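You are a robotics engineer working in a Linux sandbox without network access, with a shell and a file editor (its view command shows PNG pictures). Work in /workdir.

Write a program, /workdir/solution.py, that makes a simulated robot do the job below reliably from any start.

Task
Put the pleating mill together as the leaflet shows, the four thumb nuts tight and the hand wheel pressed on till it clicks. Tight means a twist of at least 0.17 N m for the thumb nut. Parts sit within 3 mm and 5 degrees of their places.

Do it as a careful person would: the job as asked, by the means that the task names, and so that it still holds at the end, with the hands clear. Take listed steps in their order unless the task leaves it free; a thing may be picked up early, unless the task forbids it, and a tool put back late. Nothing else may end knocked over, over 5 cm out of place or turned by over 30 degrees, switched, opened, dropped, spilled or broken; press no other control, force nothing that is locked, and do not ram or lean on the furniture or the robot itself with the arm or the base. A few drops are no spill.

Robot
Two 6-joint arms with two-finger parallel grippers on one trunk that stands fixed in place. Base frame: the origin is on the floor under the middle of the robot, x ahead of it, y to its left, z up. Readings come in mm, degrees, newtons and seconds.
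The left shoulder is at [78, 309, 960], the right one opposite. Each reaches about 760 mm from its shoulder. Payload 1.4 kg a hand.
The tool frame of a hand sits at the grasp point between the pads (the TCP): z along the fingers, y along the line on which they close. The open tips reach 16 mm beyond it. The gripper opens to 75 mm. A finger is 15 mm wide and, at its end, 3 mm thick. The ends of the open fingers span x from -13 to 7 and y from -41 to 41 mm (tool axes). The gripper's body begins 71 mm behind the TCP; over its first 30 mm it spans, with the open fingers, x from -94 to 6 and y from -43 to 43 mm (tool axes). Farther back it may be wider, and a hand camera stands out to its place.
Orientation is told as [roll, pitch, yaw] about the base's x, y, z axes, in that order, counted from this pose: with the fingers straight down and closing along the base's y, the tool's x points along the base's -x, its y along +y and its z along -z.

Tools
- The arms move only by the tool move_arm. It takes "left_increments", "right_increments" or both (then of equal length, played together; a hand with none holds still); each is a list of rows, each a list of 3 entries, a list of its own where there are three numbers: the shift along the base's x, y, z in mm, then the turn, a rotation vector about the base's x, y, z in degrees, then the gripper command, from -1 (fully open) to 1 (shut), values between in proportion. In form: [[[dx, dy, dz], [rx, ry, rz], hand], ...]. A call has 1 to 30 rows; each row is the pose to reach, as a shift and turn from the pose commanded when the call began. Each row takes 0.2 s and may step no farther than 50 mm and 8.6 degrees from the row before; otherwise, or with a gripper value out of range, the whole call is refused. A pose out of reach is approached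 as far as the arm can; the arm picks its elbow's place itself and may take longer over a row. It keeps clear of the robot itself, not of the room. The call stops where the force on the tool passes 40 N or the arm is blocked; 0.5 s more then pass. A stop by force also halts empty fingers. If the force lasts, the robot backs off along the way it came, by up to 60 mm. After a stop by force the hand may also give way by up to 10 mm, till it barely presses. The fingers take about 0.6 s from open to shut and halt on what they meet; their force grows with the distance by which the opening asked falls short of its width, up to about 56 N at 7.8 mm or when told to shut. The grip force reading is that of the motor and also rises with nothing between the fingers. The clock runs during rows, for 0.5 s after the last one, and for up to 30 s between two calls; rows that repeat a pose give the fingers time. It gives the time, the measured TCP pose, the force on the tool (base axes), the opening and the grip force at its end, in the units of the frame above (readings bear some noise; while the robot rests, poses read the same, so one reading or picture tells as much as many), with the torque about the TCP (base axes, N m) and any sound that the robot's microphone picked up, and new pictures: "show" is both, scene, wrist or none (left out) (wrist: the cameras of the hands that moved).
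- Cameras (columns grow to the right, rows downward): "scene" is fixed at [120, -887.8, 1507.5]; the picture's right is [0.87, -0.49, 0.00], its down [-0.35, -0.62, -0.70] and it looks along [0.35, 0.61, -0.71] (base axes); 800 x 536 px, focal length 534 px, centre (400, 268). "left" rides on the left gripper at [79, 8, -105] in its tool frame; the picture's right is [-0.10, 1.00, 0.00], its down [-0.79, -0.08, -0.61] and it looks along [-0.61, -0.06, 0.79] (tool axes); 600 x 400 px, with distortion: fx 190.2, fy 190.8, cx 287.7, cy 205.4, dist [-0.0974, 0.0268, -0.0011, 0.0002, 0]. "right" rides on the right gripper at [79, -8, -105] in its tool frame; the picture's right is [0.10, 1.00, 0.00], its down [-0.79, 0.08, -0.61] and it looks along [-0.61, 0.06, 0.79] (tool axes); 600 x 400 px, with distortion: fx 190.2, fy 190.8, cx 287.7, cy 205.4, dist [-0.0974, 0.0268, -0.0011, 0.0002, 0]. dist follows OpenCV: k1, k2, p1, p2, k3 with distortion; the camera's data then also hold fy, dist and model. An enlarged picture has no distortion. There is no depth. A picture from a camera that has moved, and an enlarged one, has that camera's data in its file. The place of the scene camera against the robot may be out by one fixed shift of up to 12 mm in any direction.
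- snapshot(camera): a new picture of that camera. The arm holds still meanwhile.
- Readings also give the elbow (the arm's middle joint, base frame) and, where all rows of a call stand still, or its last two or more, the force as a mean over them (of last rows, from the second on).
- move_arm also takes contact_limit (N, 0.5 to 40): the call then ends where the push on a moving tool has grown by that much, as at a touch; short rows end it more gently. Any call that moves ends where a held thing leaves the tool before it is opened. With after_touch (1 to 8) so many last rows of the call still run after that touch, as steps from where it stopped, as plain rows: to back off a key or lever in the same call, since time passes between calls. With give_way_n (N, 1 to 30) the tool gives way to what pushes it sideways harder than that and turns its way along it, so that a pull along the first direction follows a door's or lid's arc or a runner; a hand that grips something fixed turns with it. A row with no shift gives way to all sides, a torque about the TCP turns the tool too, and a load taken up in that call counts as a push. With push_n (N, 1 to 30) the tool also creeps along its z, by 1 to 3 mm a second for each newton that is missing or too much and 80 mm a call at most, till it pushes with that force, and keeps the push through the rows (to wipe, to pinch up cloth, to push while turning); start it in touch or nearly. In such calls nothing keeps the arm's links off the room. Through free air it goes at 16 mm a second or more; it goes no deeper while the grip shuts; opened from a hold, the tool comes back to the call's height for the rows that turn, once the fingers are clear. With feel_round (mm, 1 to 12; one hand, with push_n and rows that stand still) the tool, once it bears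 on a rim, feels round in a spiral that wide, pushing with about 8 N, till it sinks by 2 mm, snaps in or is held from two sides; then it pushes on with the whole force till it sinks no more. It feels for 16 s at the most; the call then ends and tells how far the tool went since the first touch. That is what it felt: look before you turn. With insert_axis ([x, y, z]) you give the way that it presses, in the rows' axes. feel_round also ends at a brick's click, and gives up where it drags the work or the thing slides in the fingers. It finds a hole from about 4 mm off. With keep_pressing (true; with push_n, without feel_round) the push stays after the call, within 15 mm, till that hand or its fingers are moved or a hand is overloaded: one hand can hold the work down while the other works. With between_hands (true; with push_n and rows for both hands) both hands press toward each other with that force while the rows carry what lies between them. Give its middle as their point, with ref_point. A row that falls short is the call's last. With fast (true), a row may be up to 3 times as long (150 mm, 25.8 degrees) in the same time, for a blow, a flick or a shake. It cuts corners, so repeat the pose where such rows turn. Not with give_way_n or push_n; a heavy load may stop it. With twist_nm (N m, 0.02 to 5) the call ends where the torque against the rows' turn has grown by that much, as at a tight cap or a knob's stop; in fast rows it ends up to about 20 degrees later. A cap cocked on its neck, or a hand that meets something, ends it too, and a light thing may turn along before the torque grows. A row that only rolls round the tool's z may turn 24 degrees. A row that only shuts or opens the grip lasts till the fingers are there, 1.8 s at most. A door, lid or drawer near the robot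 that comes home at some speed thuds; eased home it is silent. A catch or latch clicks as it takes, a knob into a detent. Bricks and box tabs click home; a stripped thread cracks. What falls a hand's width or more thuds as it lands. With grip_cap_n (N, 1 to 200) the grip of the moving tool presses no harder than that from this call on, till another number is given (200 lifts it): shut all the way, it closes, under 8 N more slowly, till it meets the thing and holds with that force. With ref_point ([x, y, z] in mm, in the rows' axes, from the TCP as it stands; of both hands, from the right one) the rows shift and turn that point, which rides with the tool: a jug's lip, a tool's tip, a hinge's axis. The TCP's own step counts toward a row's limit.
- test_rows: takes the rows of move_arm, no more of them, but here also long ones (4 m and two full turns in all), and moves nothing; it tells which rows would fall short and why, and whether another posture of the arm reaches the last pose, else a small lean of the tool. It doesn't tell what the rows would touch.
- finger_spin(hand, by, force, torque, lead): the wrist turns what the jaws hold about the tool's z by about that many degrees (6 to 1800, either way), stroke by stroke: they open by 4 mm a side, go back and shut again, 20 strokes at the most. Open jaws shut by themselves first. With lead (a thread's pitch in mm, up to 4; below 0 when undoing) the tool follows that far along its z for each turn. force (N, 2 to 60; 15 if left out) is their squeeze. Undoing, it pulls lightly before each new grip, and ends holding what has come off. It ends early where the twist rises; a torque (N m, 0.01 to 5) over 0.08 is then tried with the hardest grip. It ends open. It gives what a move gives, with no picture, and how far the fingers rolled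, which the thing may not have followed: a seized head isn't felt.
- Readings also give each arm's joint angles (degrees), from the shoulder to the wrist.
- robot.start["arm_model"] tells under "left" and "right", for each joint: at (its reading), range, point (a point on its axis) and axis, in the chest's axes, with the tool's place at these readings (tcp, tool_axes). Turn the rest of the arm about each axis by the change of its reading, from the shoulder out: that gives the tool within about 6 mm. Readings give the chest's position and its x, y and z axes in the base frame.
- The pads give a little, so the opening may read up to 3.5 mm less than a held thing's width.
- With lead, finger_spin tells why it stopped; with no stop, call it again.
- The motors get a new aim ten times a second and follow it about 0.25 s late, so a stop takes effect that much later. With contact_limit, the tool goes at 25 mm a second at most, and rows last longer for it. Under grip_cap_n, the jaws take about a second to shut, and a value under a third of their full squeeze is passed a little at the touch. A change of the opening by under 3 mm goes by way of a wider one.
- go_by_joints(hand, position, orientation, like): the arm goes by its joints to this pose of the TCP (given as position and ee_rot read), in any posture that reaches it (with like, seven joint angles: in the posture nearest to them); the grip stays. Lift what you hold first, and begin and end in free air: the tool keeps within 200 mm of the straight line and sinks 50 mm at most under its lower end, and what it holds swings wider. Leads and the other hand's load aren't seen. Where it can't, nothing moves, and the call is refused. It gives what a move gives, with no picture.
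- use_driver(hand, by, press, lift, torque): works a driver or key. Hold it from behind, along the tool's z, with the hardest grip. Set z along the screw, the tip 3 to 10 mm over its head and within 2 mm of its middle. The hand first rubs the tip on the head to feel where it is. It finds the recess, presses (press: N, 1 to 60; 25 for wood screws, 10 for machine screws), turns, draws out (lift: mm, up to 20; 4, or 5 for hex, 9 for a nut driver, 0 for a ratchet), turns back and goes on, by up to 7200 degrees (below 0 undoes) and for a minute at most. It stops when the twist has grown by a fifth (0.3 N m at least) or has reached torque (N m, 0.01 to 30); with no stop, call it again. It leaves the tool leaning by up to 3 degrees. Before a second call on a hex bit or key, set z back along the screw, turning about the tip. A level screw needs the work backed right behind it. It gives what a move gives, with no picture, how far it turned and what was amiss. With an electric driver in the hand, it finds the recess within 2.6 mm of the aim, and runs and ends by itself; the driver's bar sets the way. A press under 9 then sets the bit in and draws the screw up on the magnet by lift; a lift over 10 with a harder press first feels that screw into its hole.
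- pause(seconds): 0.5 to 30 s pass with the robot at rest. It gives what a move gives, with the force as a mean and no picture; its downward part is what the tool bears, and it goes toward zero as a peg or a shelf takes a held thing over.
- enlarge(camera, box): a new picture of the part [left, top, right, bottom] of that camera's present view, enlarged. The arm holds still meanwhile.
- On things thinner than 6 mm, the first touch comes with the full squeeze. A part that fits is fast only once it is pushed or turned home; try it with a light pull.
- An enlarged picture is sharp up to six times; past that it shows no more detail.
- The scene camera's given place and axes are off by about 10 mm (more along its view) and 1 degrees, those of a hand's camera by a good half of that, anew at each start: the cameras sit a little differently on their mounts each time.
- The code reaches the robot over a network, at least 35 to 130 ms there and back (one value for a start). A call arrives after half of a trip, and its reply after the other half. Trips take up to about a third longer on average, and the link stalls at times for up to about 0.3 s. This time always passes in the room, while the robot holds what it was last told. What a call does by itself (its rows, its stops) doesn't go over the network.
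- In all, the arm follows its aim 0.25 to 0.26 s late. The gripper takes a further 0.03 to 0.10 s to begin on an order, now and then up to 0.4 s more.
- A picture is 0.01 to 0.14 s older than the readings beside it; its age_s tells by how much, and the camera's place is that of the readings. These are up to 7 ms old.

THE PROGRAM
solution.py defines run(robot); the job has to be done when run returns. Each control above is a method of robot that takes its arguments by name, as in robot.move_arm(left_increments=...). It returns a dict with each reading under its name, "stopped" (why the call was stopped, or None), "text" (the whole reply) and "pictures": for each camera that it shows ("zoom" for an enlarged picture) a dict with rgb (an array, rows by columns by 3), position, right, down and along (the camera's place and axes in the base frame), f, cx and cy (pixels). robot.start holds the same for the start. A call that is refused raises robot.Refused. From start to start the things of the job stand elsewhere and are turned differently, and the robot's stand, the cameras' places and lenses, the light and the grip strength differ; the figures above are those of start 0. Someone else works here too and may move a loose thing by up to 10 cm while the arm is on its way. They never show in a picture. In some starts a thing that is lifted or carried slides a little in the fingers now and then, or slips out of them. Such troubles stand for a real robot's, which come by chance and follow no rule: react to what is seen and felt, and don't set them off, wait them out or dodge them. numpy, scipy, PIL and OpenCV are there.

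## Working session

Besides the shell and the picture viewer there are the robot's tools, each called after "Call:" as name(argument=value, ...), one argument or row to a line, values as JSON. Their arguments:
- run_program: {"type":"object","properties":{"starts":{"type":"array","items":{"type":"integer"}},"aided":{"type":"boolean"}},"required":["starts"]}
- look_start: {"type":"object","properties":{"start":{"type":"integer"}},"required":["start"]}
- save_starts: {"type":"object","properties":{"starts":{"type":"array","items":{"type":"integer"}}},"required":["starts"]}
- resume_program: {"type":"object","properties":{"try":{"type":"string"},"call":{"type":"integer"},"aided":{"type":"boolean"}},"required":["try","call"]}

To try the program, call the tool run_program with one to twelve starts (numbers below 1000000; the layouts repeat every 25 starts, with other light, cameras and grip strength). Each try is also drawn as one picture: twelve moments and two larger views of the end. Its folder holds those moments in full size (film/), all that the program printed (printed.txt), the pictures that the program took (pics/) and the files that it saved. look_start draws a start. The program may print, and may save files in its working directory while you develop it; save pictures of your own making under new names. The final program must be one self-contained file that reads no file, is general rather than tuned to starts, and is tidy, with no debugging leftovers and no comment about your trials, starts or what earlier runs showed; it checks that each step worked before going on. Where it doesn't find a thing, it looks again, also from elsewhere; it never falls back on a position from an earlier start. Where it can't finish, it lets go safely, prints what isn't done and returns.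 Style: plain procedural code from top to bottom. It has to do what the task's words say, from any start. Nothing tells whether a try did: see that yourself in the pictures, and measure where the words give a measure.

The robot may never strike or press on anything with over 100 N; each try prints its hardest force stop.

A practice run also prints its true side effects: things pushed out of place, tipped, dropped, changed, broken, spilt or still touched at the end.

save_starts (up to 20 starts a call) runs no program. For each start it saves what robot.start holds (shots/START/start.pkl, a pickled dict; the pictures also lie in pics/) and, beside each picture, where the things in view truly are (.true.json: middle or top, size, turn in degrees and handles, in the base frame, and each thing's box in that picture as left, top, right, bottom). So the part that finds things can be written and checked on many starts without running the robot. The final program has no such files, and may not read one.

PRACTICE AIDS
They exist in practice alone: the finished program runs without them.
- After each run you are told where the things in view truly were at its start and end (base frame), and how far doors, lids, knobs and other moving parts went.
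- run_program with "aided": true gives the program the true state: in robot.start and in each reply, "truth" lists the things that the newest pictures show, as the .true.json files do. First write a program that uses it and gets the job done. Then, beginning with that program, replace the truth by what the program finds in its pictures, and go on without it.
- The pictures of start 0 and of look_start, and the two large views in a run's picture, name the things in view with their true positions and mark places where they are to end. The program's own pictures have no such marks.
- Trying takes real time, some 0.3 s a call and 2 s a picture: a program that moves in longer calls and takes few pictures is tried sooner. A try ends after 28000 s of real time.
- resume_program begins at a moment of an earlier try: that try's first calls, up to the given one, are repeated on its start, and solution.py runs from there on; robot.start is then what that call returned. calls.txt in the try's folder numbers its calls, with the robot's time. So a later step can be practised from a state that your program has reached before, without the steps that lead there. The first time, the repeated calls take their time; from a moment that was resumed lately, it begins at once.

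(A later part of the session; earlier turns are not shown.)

```bash
cd /workdir; cat src/a_math.py src/b_arms.py src/c_shapes.py
```

```text
import numpy as np
import cv2
from scipy.optimize import least_squares
from scipy.spatial import ConvexHull
from scipy.spatial.transform import Rotation


# ---------------------------------------------------------------- poses (4 x 4, mm and degrees)

def turn(vector):
    return cv2.Rodrigues(np.radians(np.asarray(vector, float)))[0]


def turn_of(R):
    return np.degrees(Rotation.from_matrix(R[:3, :3]).as_rotvec())


def rx(angle):
    return turn([angle, 0, 0])


def ry(angle):
    return turn([0, angle, 0])


def rz(angle):
    return turn([0, 0, angle])


def pose(p=(0, 0, 0), R=None):
    T = np.eye(4)
    T[:3, 3] = p
    if R is not None:
        T[:3, :3] = R
    return T


def inv(T):
    return pose(-T[:3, :3].T @ T[:3, 3], T[:3, :3].T)


def apply(T, points):
    return np.asarray(points, float) @ T[:3, :3].T + T[:3, 3]


def shifted(T, d):
    return pose(T[:3, 3] + d, T[:3, :3])


def nudged(T, x):
    """T shifted by x[:3] and turned by x[3:], both in its own axes."""
    return T @ pose(x[:3], turn(x[3:]))


def offset(A, B):
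    """The nudge that takes A to B."""
    D = inv(A) @ B
    return np.r_[D[:3, 3], turn_of(D)]


def norm(v):
    return np.linalg.norm(v, axis=-1)


def unit(v):
    return v / np.maximum(norm(v), 1e-9)[..., None]


def wrap(angle, period=360):
    return (angle + period / 2) % period - period / 2


def yaw_of(T):
    return np.degrees(np.arctan2(T[1, 0] - T[0, 1], T[0, 0] + T[1, 1]))


def lean_of(T):
    return np.degrees(np.arccos(np.clip(T[2, 2], -1, 1)))


def box_corners(low, high):
    return np.array([[x, y, z] for x in (low[0], high[0]) for y in (low[1], high[1]) for z in (low[2], high[2])], float)


# ---------------------------------------------------------------- the arms
# The readings come from the motors. The true pose differs from them by joint offsets, a sag under gravity
# and a shift, which are found from pictures; all poses below are true ones unless they are called read.
# An arm's errors are 6 offsets, 4 sags, 6 for its camera's mount and the tool's 3 in the home posture.

HANDS = ('right', 'left')
SIDE = {'left': 1, 'right': -1}
LIMITS = np.array([[-148, 173], [-88, 118], [2, 175], [-88, 88], [2, 178], [-118, 118]], float)
DOWN = np.diag([-1.0, 1.0, -1.0])
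WRIST_TO_TCP = np.array([44, 0, 166.3])
UPPER_ARM, FOREARM, FOREARM_BEND = 264.0, np.hypot(245, 60), np.degrees(np.arctan2(60, 245))
FRICTION_LAG = np.array([0.11, 0.27, 0.12, 0.17, 0.1, 0.1])
STIFFNESS = np.array([80, 80, 80, 10, 10, 10.0])
NO_LOAD = (np.zeros(3), np.zeros(3))
FULL_OPENING = 75.0
HOME = np.array([0, 8, 95, 77, 90, 0.0])

job = {}
arms = {}


def tool_turn(yaw, tilt, lean=0.0):
    """Fingers down, then tilted forward about the line on which they close, leaned along it, and yawed."""
    return rz(yaw) @ rx(lean) @ ry(-tilt) @ DOWN


def arm_axis(hand):
    return np.array([60.0, 300.0 * SIDE[hand], 960.0])


def bearing(hand, p):
    d = np.asarray(p)[:2] - arm_axis(hand)[:2]
    return np.degrees(np.arctan2(d[1], d[0]))


def chain(hand, q):
    """The tool's pose at these joint angles, and the moments of the arm's weight about joints 2 to 5."""
    s, first = SIDE[hand], rz(-SIDE[hand] * q[0])
    shoulder = arm_axis(hand) + 20 * first[:, 0]
    elbow = shoulder + first @ ry(q[1]) @ [0, 0, UPPER_ARM]
    knuckle = elbow + first @ ry(q[1] + q[2] - 90) @ [245, 0, 60]
    link = first @ ry(q[1] + q[2] + q[3] - 180)
    wrist = knuckle - 74 * link[:, 2]
    R = link @ rx(s * (q[4] - 90)) @ rz(s * q[5]) @ DOWN
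    points, masses = np.array([shoulder, elbow, knuckle, wrist, wrist + 60 * R[:, 2]]), np.array([0, 1.15, 0.7, 0.5, 0.8])
    levers = [masses[k + 1:] @ (points[k + 1:] - points[k]) for k in range(4)]
    axes = [first[:, 1]] * 3 + [s * link[:, 0]]
    moments = [(lever[0] * axis[1] - lever[1] * axis[0]) / 100 for lever, axis in zip(levers, axes)]
    return pose(wrist + R @ WRIST_TO_TCP, R), np.array([0] + moments + [0])


def joints_for(hand, T):
    """The joint angles for one pose or a stack of them, and by how much the arm could stretch farther."""
    s, R = SIDE[hand], T[..., :3, :3]
    wrist = T[..., :3, 3] - R @ WRIST_TO_TCP - arm_axis(hand)
    yaw = np.arctan2(wrist[..., 1], wrist[..., 0])
    c, n, M = np.cos(yaw)[..., None], np.sin(yaw)[..., None], R @ DOWN
    ahead, aside, up = c * M[..., 0, :] + n * M[..., 1, :], c * M[..., 1, :] - n * M[..., 0, :], M[..., 2, :]
    pitch = np.arctan2(ahead[..., 2], up[..., 2])
    out, high = norm(wrist[..., :2]) - 20 + 74 * np.sin(pitch), wrist[..., 2] + 74 * np.cos(pitch)
    stretch = np.hypot(out, high)
    fold = np.arccos(np.clip((stretch ** 2 - UPPER_ARM ** 2 - FOREARM ** 2) / (2 * UPPER_ARM * FOREARM), -1, 1))
    rise = np.arctan2(out, high) - np.arctan2(FOREARM * np.sin(fold), UPPER_ARM + FOREARM * np.cos(fold))
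    angles = [-s * yaw, rise, fold, pitch - rise - fold, -s * np.arcsin(np.clip(aside[..., 2], -1, 1)),
              s * np.arctan2(aside[..., 0], aside[..., 1])]
    q = np.degrees(np.stack(angles, -1)) + [0, 0, FOREARM_BEND, 180 - FOREARM_BEND, 90, 0]
    return q, UPPER_ARM + FOREARM - stretch


def bent(hand, q, errors):
    return q + errors[:6] + np.r_[0, errors[6:10], 0] * chain(hand, q)[1]


def shift_of(hand, errors):
    return errors[16:] + chain(hand, HOME)[0][:3, 3] - chain(hand, bent(hand, HOME, errors))[0][:3, 3]


def true_pose(hand, q):
    """Where the tool is when the motors read q."""
    return shifted(chain(hand, bent(hand, q, arms[hand]['errors']))[0], arms[hand]['shift'])


def motor_joints(hand, T):
    errors = arms[hand]['errors']
    q = joints_for(hand, shifted(T, -arms[hand]['shift']))[0]
    guess = 2 * q - bent(hand, q, errors)
    return guess + q - bent(hand, guess, errors)


def room_to_move(hand, T):
    """At least 0 where the arm reaches the pose or poses T with something to spare, in mm and degrees."""
    room = np.inf
    for shift, offsets in ((np.zeros(3), 0), (arms[hand]['shift'], arms[hand]['errors'][:6])):
        q, slack = joints_for(hand, T - pose(shift) + np.eye(4))
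        spare = np.minimum(q - offsets - LIMITS[:, 0], LIMITS[:, 1] - q + offsets).min(-1)
        room = np.minimum(room, np.minimum(2 * (spare - 4), slack - 4))
    return room


def read_pose(hand, reply):
    turned = Rotation.from_euler('xyz', reply[hand + '_ee_rot'], degrees=True).as_matrix()
    return pose(reply[hand + '_position'], turned @ DOWN)


def picture_pose(picture):
    u, _, v = np.linalg.svd(np.c_[picture['right'], picture['down'], picture['along']])
    return pose(picture['position'], u @ v)


def note(reply):
    """Keeps the newest readings."""
    job['reply'] = reply
    for hand in HANDS:
        arms[hand]['read'] = joints_for(hand, read_pose(hand, reply))[0]
    return reply.get('stopped') or ('out of reach' if 'out of reach' in reply.get('text', '') else None)


def tool_pose(hand):
    return true_pose(hand, arms[hand]['read'])


def opening_of(hand):
    return job['reply'][hand + '_grip_width']


def start_arms(robot):
    for hand in HANDS:
        lens = robot.start['pictures'][hand]
        arms[hand] = {'errors': np.zeros(19), 'shift': np.zeros(3), 'lag': np.zeros(6), 'told': None, 'opening': FULL_OPENING,
                      'load': NO_LOAD, 'held': None, 'lens': lens, 'mount': inv(read_pose(hand, robot.start)) @ picture_pose(lens)}
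    job['robot'] = robot
    note(robot.start)


def between(A, B, share):
    """A pose on the way from A to B; the wrist goes straight, which keeps it within reach."""
    R = turn(turn_of(B[:3, :3] @ A[:3, :3].T) * share) @ A[:3, :3]
    a, b = apply(A, -WRIST_TO_TCP), apply(B, -WRIST_TO_TCP)
    return pose(a + (b - a) * share + R @ WRIST_TO_TCP, R)


def distance(A, B):
    return norm(A[:3, 3] - B[:3, 3]), norm(turn_of(A[:3, :3] @ B[:3, :3].T))


def eased(count, ramp):
    """Shares of a way, row by row, that start and end softly so that the arm does not swing."""
    return np.cumsum(np.convolve(np.ones(count), np.ones(ramp))) / (count * ramp)


def straight(A, B, step=42.0, swing=7.0):
    """Rows from A to B."""
    length, angle = distance(A, B)
    count, pace = int(max(length / step, angle / swing)) + 1, max(length, 4 * angle)
    ramp = 5 if pace / count > 15 and pace > 50 else 3 if pace / count > 6 else 1
    return [between(A, B, share) for share in eased(count, ramp)]


def grip_value(opening):
    return float(np.clip(1 - 2 * opening / FULL_OPENING, -1, 1))


def aim_for(hand, q):
    """What the arm has to be told so that it comes to the joint angles q despite friction and its load.

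    The load is a force in the base's axes and the point in the tool's frame on which it acts."""
    force, point = arms[hand]['load']
    if force.any():
        here, *there = [apply(chain(hand, q + change)[0], point) for change in np.eye(7, 6, -1) * np.degrees(0.001)]
        q = q - np.degrees((there - here) @ force / STIFFNESS)
    return chain(hand, q + FRICTION_LAG * arms[hand]['lag'])[0]


def follow(hand, path, opening=None, trust=1.0, load=None, **options):
    """Takes the tool through the poses, one in each row; gives the reason if it was stopped.

    The next move counts from where the arm has come to rest (trust 1), from what it was told (trust 0, if
    something may hold it up) or from in between."""
    arm = arms[hand]
    joints = arm['read'] if arm['told'] is None else arm['told']
    aims, openings = [aim_for(hand, joints)], [None]
    arm.update(told=None, load=load or arm['load'])
    for T, width in zip(path, np.broadcast_to(arm['opening'] if opening is None else opening, len(path))):
        q = motor_joints(hand, T)
        arm['lag'], joints = np.clip(arm['lag'] + (q - joints) / 0.04, -1, 1), q
        last, aim = aims[-1], aim_for(hand, q)
        count = int(np.max(np.divide(distance(last, aim), [48, 8.3]))) + 1
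        aims += [between(last, aim, (k + 1) / count) for k in range(count)]
        openings += [width] * count
    for first in range(0, len(aims) - 1, 30):
        start, rows = aims[first], []
        for T, arm['opening'] in zip(aims[first + 1:first + 31], openings[first + 1:]):
            rows.append([(T[:3, 3] - start[:3, 3]).tolist(), turn_of(T[:3, :3] @ start[:3, :3].T).tolist(), grip_value(arm['opening'])])
        stopped = note(job['robot'].move_arm(**{hand + '_increments': rows}, show='none', **options))
        if stopped:
            say('STOPPED', stopped)  # dev
            return stopped
    arm['told'] = joints + trust * (arm['read'] - joints) if trust < 1 else None
    return None


def aimed_pose(hand):
    return tool_pose(hand) if arms[hand]['told'] is None else true_pose(hand, arms[hand]['told'])


def move(hand, poses, step=42.0, swing=7.0, **options):
    """Goes straight from pose to pose."""
    poses = [aimed_pose(hand)] + list(poses)
    return follow(hand, [T for A, B in zip(poses[:-1], poses[1:]) for T in straight(A, B, step, swing)], **options)


def set_opening(hand, opening, **options):
    arms[hand]['opening'] = opening
    rows = [[[0, 0, 0], [0, 0, 0], grip_value(opening)]]
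    return note(job['robot'].move_arm(**{hand + '_increments': rows}, show='none', **options))


def wait(seconds):
    note(job['robot'].pause(seconds=seconds))
# ---------------------------------------------------------------- shapes
# A shape has edge samples (point, tangent, radius: a radius other than 0 stands for the outline of a
# cylinder round that point) and convex solids, which hide edges and which the hand must keep clear of.

def new_shape():
    return {'edges': np.zeros((0, 7)), 'solids': [], 'hulls': [], 'corners': np.zeros((0, 3))}


def add_line(shape, a, b, radius=0.0, gap=3.0):
    a, b = np.array(a, float), np.array(b, float)
    n = max(1, int(round(norm(b - a) / gap)))
    points = a + (b - a) * ((np.arange(n) + 0.5) / n)[:, None]
    for r in {radius, -radius}:
        rows = np.c_[points, np.tile(unit(b - a), (n, 1)), np.full(n, r)]
        shape['edges'] = np.vstack([shape['edges'], rows])


def ring(centre, radius, n, axis=2):
    a = (np.arange(n) + 0.5) * 2 * np.pi / n
    return np.array(centre, float) + radius * np.roll(np.c_[np.cos(a), np.sin(a), 0 * a], axis - 2, 1)


def add_circle(shape, centre, radius, axis=2, gap=2.2):
    n = max(8, int(round(2 * np.pi * radius / gap)))
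    points = ring(centre, radius, n, axis)
    tangents = np.cross(np.eye(3)[axis], points - centre) / radius
    shape['edges'] = np.vstack([shape['edges'], np.c_[points, tangents, np.zeros(n)]])


def add_solid(shape, points):
    hull = ConvexHull(points)
    shape['solids'].append(np.unique(np.round(hull.equations, 5), axis=0))
    shape['hulls'].append(np.asarray(points, float)[hull.vertices])
    shape['corners'] = np.vstack(shape['hulls'])


def add_loop(shape, points, radius=0.0, gap=3.0):
    for a, b in zip(points, np.roll(points, -1, 0)):
        add_line(shape, a, b, radius, gap)


def rectangle(x0, x1, y0, y1, z):
    return np.array([[x0, y0, z], [x1, y0, z], [x1, y1, z], [x0, y1, z]], float)


def add_box(shape, low, high, gap=3.0):
    bottom, top = (rectangle(low[0], high[0], low[1], high[1], z) for z in (low[2], high[2]))
    add_loop(shape, bottom, gap=gap)
    add_loop(shape, top, gap=gap)
    for a, b in zip(bottom, top):
        add_line(shape, a, b, gap=gap)
    add_solid(shape, box_corners(low, high))


def add_rod(shape, start, length, radius, axis=2, ends=(0, 1), gap=3.0):
    start = np.array(start, float)
    tips = [start, start + length * np.eye(3)[axis]]
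    add_line(shape, tips[0], tips[1], radius, gap)
    for k in ends:
        add_circle(shape, tips[k], radius, axis)
    add_solid(shape, np.vstack([ring(p, radius, 8 if radius < 6 else 14, axis) for p in tips]))




def joined(parts):
    """One shape made of several, given as (shape, pose)."""
    whole = new_shape()
    for shape, T in parts:
        edges, R = shape['edges'], T[:3, :3]
        whole['edges'] = np.vstack([whole['edges'], np.c_[apply(T, edges[:, :3]), edges[:, 3:6] @ R.T, edges[:, 6]]])
        whole['solids'] += [planes @ inv(T) for planes in shape['solids']]
        whole['hulls'] += [apply(T, corners) for corners in shape['hulls']]
    return dict(whole, corners=np.vstack(whole['hulls']))
```

```bash
cd /workdir; cat src/d_vision.py src/e_parts.py
```

```text
# ---------------------------------------------------------------- fitting shapes to pictures
# A view is a picture without distortion: rgb, tone (what edges are sought in), T (camera pose), f, cx, cy.

def make_view(rgb, T, f, cx, cy):
    tone = cv2.GaussianBlur(np.sqrt(rgb.astype(np.float32) + 12) * 16, (0, 0), 0.7)
    return {'rgb': rgb, 'tone': tone, 'T': T, 'f': f, 'cx': cx, 'cy': cy}


def project(view, points):
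    c = apply(inv(view['T']), points)
    return c[..., :2] / np.maximum(c[..., 2:], 1) * view['f'] + [view['cx'] - 0.5, view['cy'] - 0.5]


def rays(view, pixels):
    xy = (np.asarray(pixels, float) - [view['cx'] - 0.5, view['cy'] - 0.5]) / view['f']
    return np.concatenate([xy, np.ones_like(xy[..., :1])], -1) @ view['T'][:3, :3].T


def on_plane(view, pixels, height):
    d, eye = rays(view, pixels), view['T'][:3, 3]
    return eye + d * ((height - eye[2]) / np.minimum(d[..., 2:], -1e-3))


def in_picture(view, pixels, margin=3):
    height, width = view['rgb'].shape[:2]
    return np.all((pixels > margin) & (pixels < [width - 1 - margin, height - 1 - margin]), -1)


def sample(image, pixels):
    pixels = np.ascontiguousarray(pixels, np.float32)
    return cv2.remap(image, pixels, None, cv2.INTER_LINEAR, borderMode=cv2.BORDER_REPLICATE)


def hidden(eye, points, things, grow=-0.35):
    """Which points a solid of things, a list of (shape, pose), hides from the eye."""
    result = np.zeros(len(points), bool)
    for shape, T in things:
        if not shape['solids']:
            continue
        back = inv(T)
        start, path = apply(back, eye), (points - eye) @ T[:3, :3]
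        middle = shape['corners'].mean(0)
        along = np.clip(path @ (middle - start) / norm(path) ** 2, 0, 1)
        near = np.flatnonzero(norm(start + path * along[:, None] - middle) < norm(shape['corners'] - middle).max() + 3)
        for planes in shape['solids'] if len(near) else ():
            depth = planes[:, :3] @ start + planes[:, 3] - grow
            rate = path[near] @ planes[:, :3].T
            cross = -depth / np.where(np.abs(rate) < 1e-9, 1e-9, rate)
            enter = np.where(rate < -1e-9, cross, 0).max(1)
            leave = np.where(rate >= -1e-9, cross, 1).min(1)
            result[near] |= np.maximum(enter, 0) < np.minimum(leave, 1)
    return result


def outline(view, edges, T):
    """The edge samples in space as this view sees them, their pixels and the picture's normals there."""
    points, tangents, radius = apply(T, edges[:, :3]), edges[:, 3:6] @ T[:3, :3].T, edges[:, 6:7]
    to_eye = view['T'][:3, 3] - points
    to_eye -= tangents * np.sum(to_eye * tangents, 1, keepdims=True)
    share = np.clip(np.abs(radius) / np.maximum(norm(to_eye), 1e-6)[:, None], 0, 1)
    to_eye = unit(to_eye)
    points = points + radius * np.sqrt(1 - share ** 2) * np.cross(tangents, to_eye) + np.abs(radius) * share * to_eye
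    pixels = project(view, points)
    along = unit(project(view, points + 0.2 * tangents) - pixels)
    return points, pixels, np.c_[-along[:, 1], along[:, 0]]


def seen_edges(view, shape, T, others=()):
    points, pixels, _ = outline(view, shape['edges'], T)
    eye = view['T'][:3, 3]
    keep = np.flatnonzero(in_picture(view, pixels) & ((points - eye) @ view['T'][:3, 2] > 15))
    keep = keep[~hidden(eye, points[keep], [(shape, T)] + list(others))]
    if 'hand' in view:
        keep = keep[~hidden(eye, points[keep], view['hand'], 0.6)]
    return keep


def edge_profiles(view, pixels, normals, reach):
    """Edge strength across each sample, in steps of half a pixel."""
    steps = np.arange(-reach - 1, reach + 1.01, 0.5)
    grid = pixels[:, None] + steps[None, :, None] * normals[:, None]
    side = np.c_[normals[:, 1], -normals[:, 0]][:, None] * 1.2
    tone = (sample(view['tone'], grid - side) + sample(view['tone'], grid) + sample(view['tone'], grid + side)) / 3
    return steps[1:-1], norm(tone[:, 2:] - tone[:, :-2])


def find_edges(view, pixels, normals, reach):
    """How far along its normal the likeliest edge lies from each sample, and how sure that is."""
    steps, g = edge_profiles(view, pixels, normals, np.ceil(reach))
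    inner = g[:, 1:-1]
    peaks = (inner >= g[:, :-2]) & (inner > g[:, 2:])
    merit = peaks * inner / (inner + 25) * np.exp(-(steps[1:-1] / (0.8 * reach)) ** 2)
    k, rows = merit.argmax(1) + 1, np.arange(len(g))
    before, top, after = g[rows, k - 1], g[rows, k], g[rows, k + 1]
    fine = np.clip(0.5 * (before - after) / np.minimum(before - 2 * top + after, -1e-6), -0.5, 0.5)
    return steps[k] + 0.5 * fine, (merit.max(1) > 0) * top ** 2 / (top ** 2 + 64)


def pixel_rates(view, points, normals, T):
    """Pixels along the normal for each mm and degree by which the pose T is nudged."""
    c = apply(inv(view['T']), points)
    by_point = np.c_[normals, -np.sum(normals * c[:, :2], 1) / c[:, 2]] * (view['f'] / c[:, 2:])
    by_point = by_point @ view['T'][:3, :3].T @ T[:3, :3]
    return np.c_[by_point, np.radians(np.cross(apply(inv(T), points), by_point))]


def fit_shape(views, shape, T, spread, others=(), reaches=(8, 6, 4, 3, 2, 2, 2), prior=None):
    """The pose that lays the shape's edges on the pictures' edges; it is expected within spread of prior.

    Gives the pose, the share of the visible samples that lie on an edge, and their number."""
    prior = T if prior is None else prior
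    shapes = shape if isinstance(shape, list) else [shape] * len(views)
    stiffness = np.diag(1 / np.square(spread)) if np.ndim(spread) == 1 else spread
    share, count = 0.0, 0
    for k, reach in enumerate(reaches):
        if k % 3 == 0:
            edges = [one['edges'][seen_edges(view, one, T, others)] for view, one in zip(views, shapes)]
        rates, gaps, sure = [], [], []
        for view, part in zip(views, edges):
            if len(part):
                points, pixels, normals = outline(view, part, T)
                gap, weight = find_edges(view, pixels, normals, reach)
                rates.append(pixel_rates(view, points, normals, T))
                gaps.append(gap)
                sure.append(weight)
        if not rates:
            return T, 0.0, 0
        rates, gaps, sure = np.vstack(rates), np.concatenate(gaps), np.concatenate(sure)
        step, pull = np.zeros(6), offset(T, prior)
        for scale in (0.6, 0.4, 0.3, 0.25):
            weight = 0.6 * sure / (1 + ((gaps - rates @ step) / (scale * reach)) ** 2) ** 2
            step = np.linalg.solve(rates.T @ (rates * weight[:, None]) + stiffness, rates.T @ (weight * gaps) + stiffness @ pull)
        T = nudged(T, step)
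        share, count = np.mean(sure * np.exp(-(gaps - rates @ step) ** 2 / 1.5)), len(gaps)
    return T, share, count


def edge_strength(view):
    """For each pixel, how surely an edge of each of 8 directions passes there."""
    if 'strength' not in view:
        gx, gy = (cv2.Sobel(view['tone'], cv2.CV_32F, *d, scale=0.125) for d in ((1, 0), (0, 1)))
        a, b, c = (gx * gx).sum(2), (gx * gy).sum(2), (gy * gy).sum(2)
        size, angle = a + c, 0.5 * np.arctan2(2 * b, a - c)
        around = cv2.blur(size / (size + 50), (15, 15))
        layers = [size / (size + 50) * np.cos(angle - k * np.pi / 8) ** 8 - 0.3 * around for k in range(8)]
        view['strength'] = {0: np.array(layers, np.float32)}
    return view['strength']


def match_poses(view, shape, T, moves, others=(), slack=1, limit=140):
    """How well the shape's edges match if T is shifted by each of moves (base axes)."""
    strength = edge_strength(view)
    if slack not in strength:
        disc = cv2.getStructuringElement(cv2.MORPH_ELLIPSE, (2 * slack + 1,) * 2)
        strength[slack] = np.array([cv2.blur(cv2.dilate(layer, disc), (slack + 1 | 1,) * 2) for layer in strength[0]])
    edges = shape['edges'][seen_edges(view, shape, T, others)]
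    if len(edges) < 8:
        return np.zeros(len(moves))
    edges = edges[np.linspace(0, len(edges) - 1, min(limit, len(edges))).astype(int)]
    points, _, normals = outline(view, edges, T)
    layer = np.round(np.arctan2(normals[:, 1], normals[:, 0]) * 8 / np.pi).astype(int) % 8
    pixels = project(view, points[None] + moves[:, None])
    inside = in_picture(view, pixels, 0)
    u, v = np.where(inside[..., None], np.round(pixels), 0).astype(int).transpose(2, 0, 1)
    return (strength[slack][layer, v, u] * inside).mean(1)


def grid(*ranges):
    return np.stack(np.meshgrid(*ranges, indexing='ij'), -1).reshape(-1, len(ranges))


def span(half, step):
    n = int(np.ceil(half / step))
    return np.arange(-n, n + 1) * float(step)


# ---------------------------------------------------------------- the parts and the hand
# The mill's frame lies on the base plate amid the four posts: x toward the tray, y to the left, z up.
# A part's frame lies in the middle of its underside (a roller's or the wheel's on its axis), turned as in the mill.

TABLE = 720.0
BASE_TOP = TABLE + 11.0
POST_TOP = 102.0
POSTS = [(26, 43), (26, -43), (-26, 43), (-26, -43)]


def base_shape():
    shape = new_shape()
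    for z in (-2, -9):
        add_loop(shape, rectangle(-82, 82, -62, 62, z), 2.0, gap=6)
    add_solid(shape, np.vstack([box_corners([a - 84, b - 64, c - 11], [84 - a, 64 - b, -c]) for a, b, c in 1.4 - 1.4 * np.eye(3)]))
    for x, y in POSTS:
        add_circle(shape, [73 * np.sign(x), 53 * np.sign(y), 0.5], 3.95)
        add_rod(shape, [x, y, 0], POST_TOP - 1.3, 4.0, ends=(), gap=4)
        add_circle(shape, [x, y, POST_TOP], 2.9)
        pin = [-44 + 14 * np.sign(x), 23 * np.sign(y)]
        add_rod(shape, pin + [0], 44.5, 2.5, ends=(), gap=4)
        add_circle(shape, pin + [45.7], 1.7)
    return shape


def block_shape(low, high, gap=3.0):
    shape = new_shape()
    add_box(shape, low, high, gap)
    return shape


def drilled_shape(size, holes, radius):
    shape = block_shape([-size[0] / 2, -size[1] / 2, 0], [size[0] / 2, size[1] / 2, size[2]])
    for x, y in holes:
        for z in (0, size[2]):
            add_circle(shape, [x, y, z], radius)
    return shape


def cheek_shape():
    shape = new_shape()
    half = [(5.4, 18.7), (5.4, 45.5), (7.4, 45.5), (7.4, 55.5), (9.4, 58), (35, 58), (35, 0)]
    profile = np.array(half + [(-x, z) for x, z in half[::-1]])
    for y in (-9, 9):
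        add_loop(shape, np.c_[profile[:, 0], np.full(len(profile), y), profile[:, 1]])
    for x, z in profile:
        add_line(shape, [x, -9, z], [x, 9, z])
    add_solid(shape, box_corners([-35, -9, 0], [35, 9, 18.7]))
    for side in (-1, 1):
        add_solid(shape, box_corners([5.4 * side, -9, 0], [35 * side, 9, 45.5]))
        add_solid(shape, [[side * x, y, z] for x, z in half[3:] + [(7.4, 0)] for y in (-9, 9)])
        for z in (0, 58):
            add_circle(shape, [26 * side, 0, z], 4.5)
    return shape


def roller_shape(journals):
    shape = new_shape()
    add_rod(shape, [0, -31.6, 0], 63.2, 12.8, axis=1, ends=())
    for y in (-33, 33):
        add_circle(shape, [0, y, 0], 10.5, axis=1)
    for start, end, radius in journals:
        add_rod(shape, [0, start, 0], end - start, radius, axis=1, ends=(1,), gap=2)
    return shape


def rounded(a, b, radius, z):
    corners = [(a - radius, b - radius), (radius - a, b - radius), (radius - a, radius - b), (a - radius, radius - b)]
    return np.array([[x + radius * np.cos(t), y + radius * np.sin(t), z]
                     for k, (x, y) in enumerate(corners) for t in (k + np.linspace(0, 1, 4)) * np.pi / 2])


def tray_shape():
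    shape = new_shape()
    top, bottom = rounded(25, 27.5, 4.5, 21.3), rounded(24.7, 27.2, 4.5, 0.7)
    for loop in (top, bottom, rounded(22.3, 24.8, 2.5, 21.3)):
        add_loop(shape, loop)
    add_solid(shape, np.vstack([top, bottom]))
    for x, y in grid([-20.4, 20.4], [-22.9, 22.9]):
        add_line(shape, [x, y, 3], [x, y, 19], 4.5)
    return shape


def plate_shape():
    shape = drilled_shape((74, 108, 4.2), POSTS, 4.75)
    add_rod(shape, [0, 0, 4.2], 19.8, 7.6, gap=2)
    return shape


def spring_shape():
    shape = new_shape()
    add_rod(shape, [0, 0, 0], 20, 7.6, gap=1.5)
    for z in (0, 20):
        add_circle(shape, [0, 0, z], 4.35, gap=1.5)
    return shape


def nut_shape():
    shape = new_shape()
    add_rod(shape, [0, 0, 5], 11, 11.7, gap=1.5)
    add_rod(shape, [0, 0, 0], 5, 7.7, ends=(0,), gap=1.5)
    for z in (0, 16):
        add_circle(shape, [0, 0, z], 4.0, gap=1.5)
    return shape


def wheel_shape():
    shape = new_shape()
    add_rod(shape, [0, -9, 0], 18, 20.5, axis=1, gap=2)
    add_circle(shape, [0, 9, 0], 4.5, axis=1)
    return shape


def rack_shape():
    shape = new_shape()
    add_box(shape, [-86, -55.5, 0], [78, 55.5, 6], gap=4)
    for y in (-46.5, 37):
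        add_box(shape, [-18, y, 6], [78, y + 9.5, 24], gap=4)
    for x in (-80, -44):
        add_solid(shape, box_corners([x, -8.5, 6], [x + 4.5, 8.5, 12]))
    return shape


FINGER_BACK = np.array([[-6.33, 0.04, 15], [-10.32, 0.11, 11], [-17.49, 0.09, 3], [-23.57, 0.42, -4], [-39.79, 1.54, -22],
                        [-47.77, 2.07, -31]])
FINGER_RIDGE = np.array([[5.39, 2.77, 15], [5.28, 4.28, 7], [5.31, 5.54, 0], [5.02, 6.9, -7], [5.88, 8.03, -14],
                         [5.52, 11.84, -22], [5.65, 20.55, -43]])
FINGER_TIP = np.array([[4.63, 0.67, 16], [5.09, 1.66, 16]])
FINGER_CUTS = [(16, -5.5, 0, 2.4, 2.4), (-20, -37.5, 1.4, 7.5, 10.7), (-32, -48.5, 2.1, 9.5, 16), (-45, -65, 3, 11, 21.6),
               (-56, -101, 5, 14, 24.5), (-72, -103, 5, 15, 25)]


def finger_outline(opening):
    """The edges of both fingers that the hand's camera sees well, in the tool's frame."""
    shape = new_shape()
    for side in (-1, 1):
        for line in (FINGER_BACK, FINGER_RIDGE, FINGER_TIP):
            points = (line + [0, opening / 2, 0]) * [1, side, 1]
            for a, b in zip(points[:-1], points[1:]):
                add_line(shape, a, b, gap=min(1.7, norm(b - a) / 3))
    return shape


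def finger_shape(side):
    """One finger with its pad at y = 0; each cut gives z, the back edge's x, its inner and outer y, and the ridge's y."""
    shape = new_shape()
    cuts = [np.array([[6, 0, z], [x, inner, z], [x, outer, z], [6, ridge, z]]) * [1, side, 1] for z, x, inner, outer, ridge in FINGER_CUTS]
    add_loop(shape, cuts[0], gap=4)
    for lower, upper in zip(cuts[:-1], cuts[1:]):
        add_solid(shape, np.vstack([lower, upper]))
        for a, b in zip(lower, upper):
            add_line(shape, a, b, gap=4)
    add_loop(shape, cuts[-1], gap=6)
    return shape


def palm_shape(hand):
    """The gripper's body, the wrist and the camera on its stalk."""
    shape, y = new_shape(), 8 * SIDE[hand]
    add_box(shape, [-94, -43, -92], [6, 43, -71], gap=7)
    add_rod(shape, [-44, 0, -200], 108, 32, gap=8)
    add_box(shape, [-15, y - 7, -134], [75, y + 7, -120], gap=7)
    add_box(shape, [72, y - 13, -138], [104, y + 13, -106], gap=7)
    return shape


SHAPES = {
    'base': base_shape(),
    'rack': rack_shape(),
    'cheek': cheek_shape(),
    'steel roller': roller_shape([(33, 53, 5.0), (-33, -57, 5.0), (-57, -68, 3.9)]),
    'brass roller': roller_shape([(33, 53, 6.5), (-33, -53, 6.5)]),
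    'feed block': drilled_shape((55.6, 58, 36), grid([-14, 14], [-23, 23]), 3.0),
    'side guide': drilled_shape((46, 12, 16), [(-14, 0), (14, 0)], 3.0),
    'tray': tray_shape(),
    'pressure bar': drilled_shape((70, 18, 12), [(-26, 0), (26, 0)], 4.75),
    'spring': spring_shape(),
    'top plate': plate_shape(),
    'thumb nut': nut_shape(),
    'hand wheel': wheel_shape(),
}
FINGERS = {side: finger_shape(side) for side in (-1, 1)}
GRIPPER_BODY = block_shape([-94, -43, -92], [6, 43, -67])
PALMS = {hand: palm_shape(hand) for hand in HANDS}


def finger_things(T, opening):
    return [(FINGERS[side], T @ pose([0, side * opening / 2, 0])) for side in (-1, 1)]


def hand_things(hand, T, opening):
    return finger_things(T, opening) + [(PALMS[hand], T)]
```

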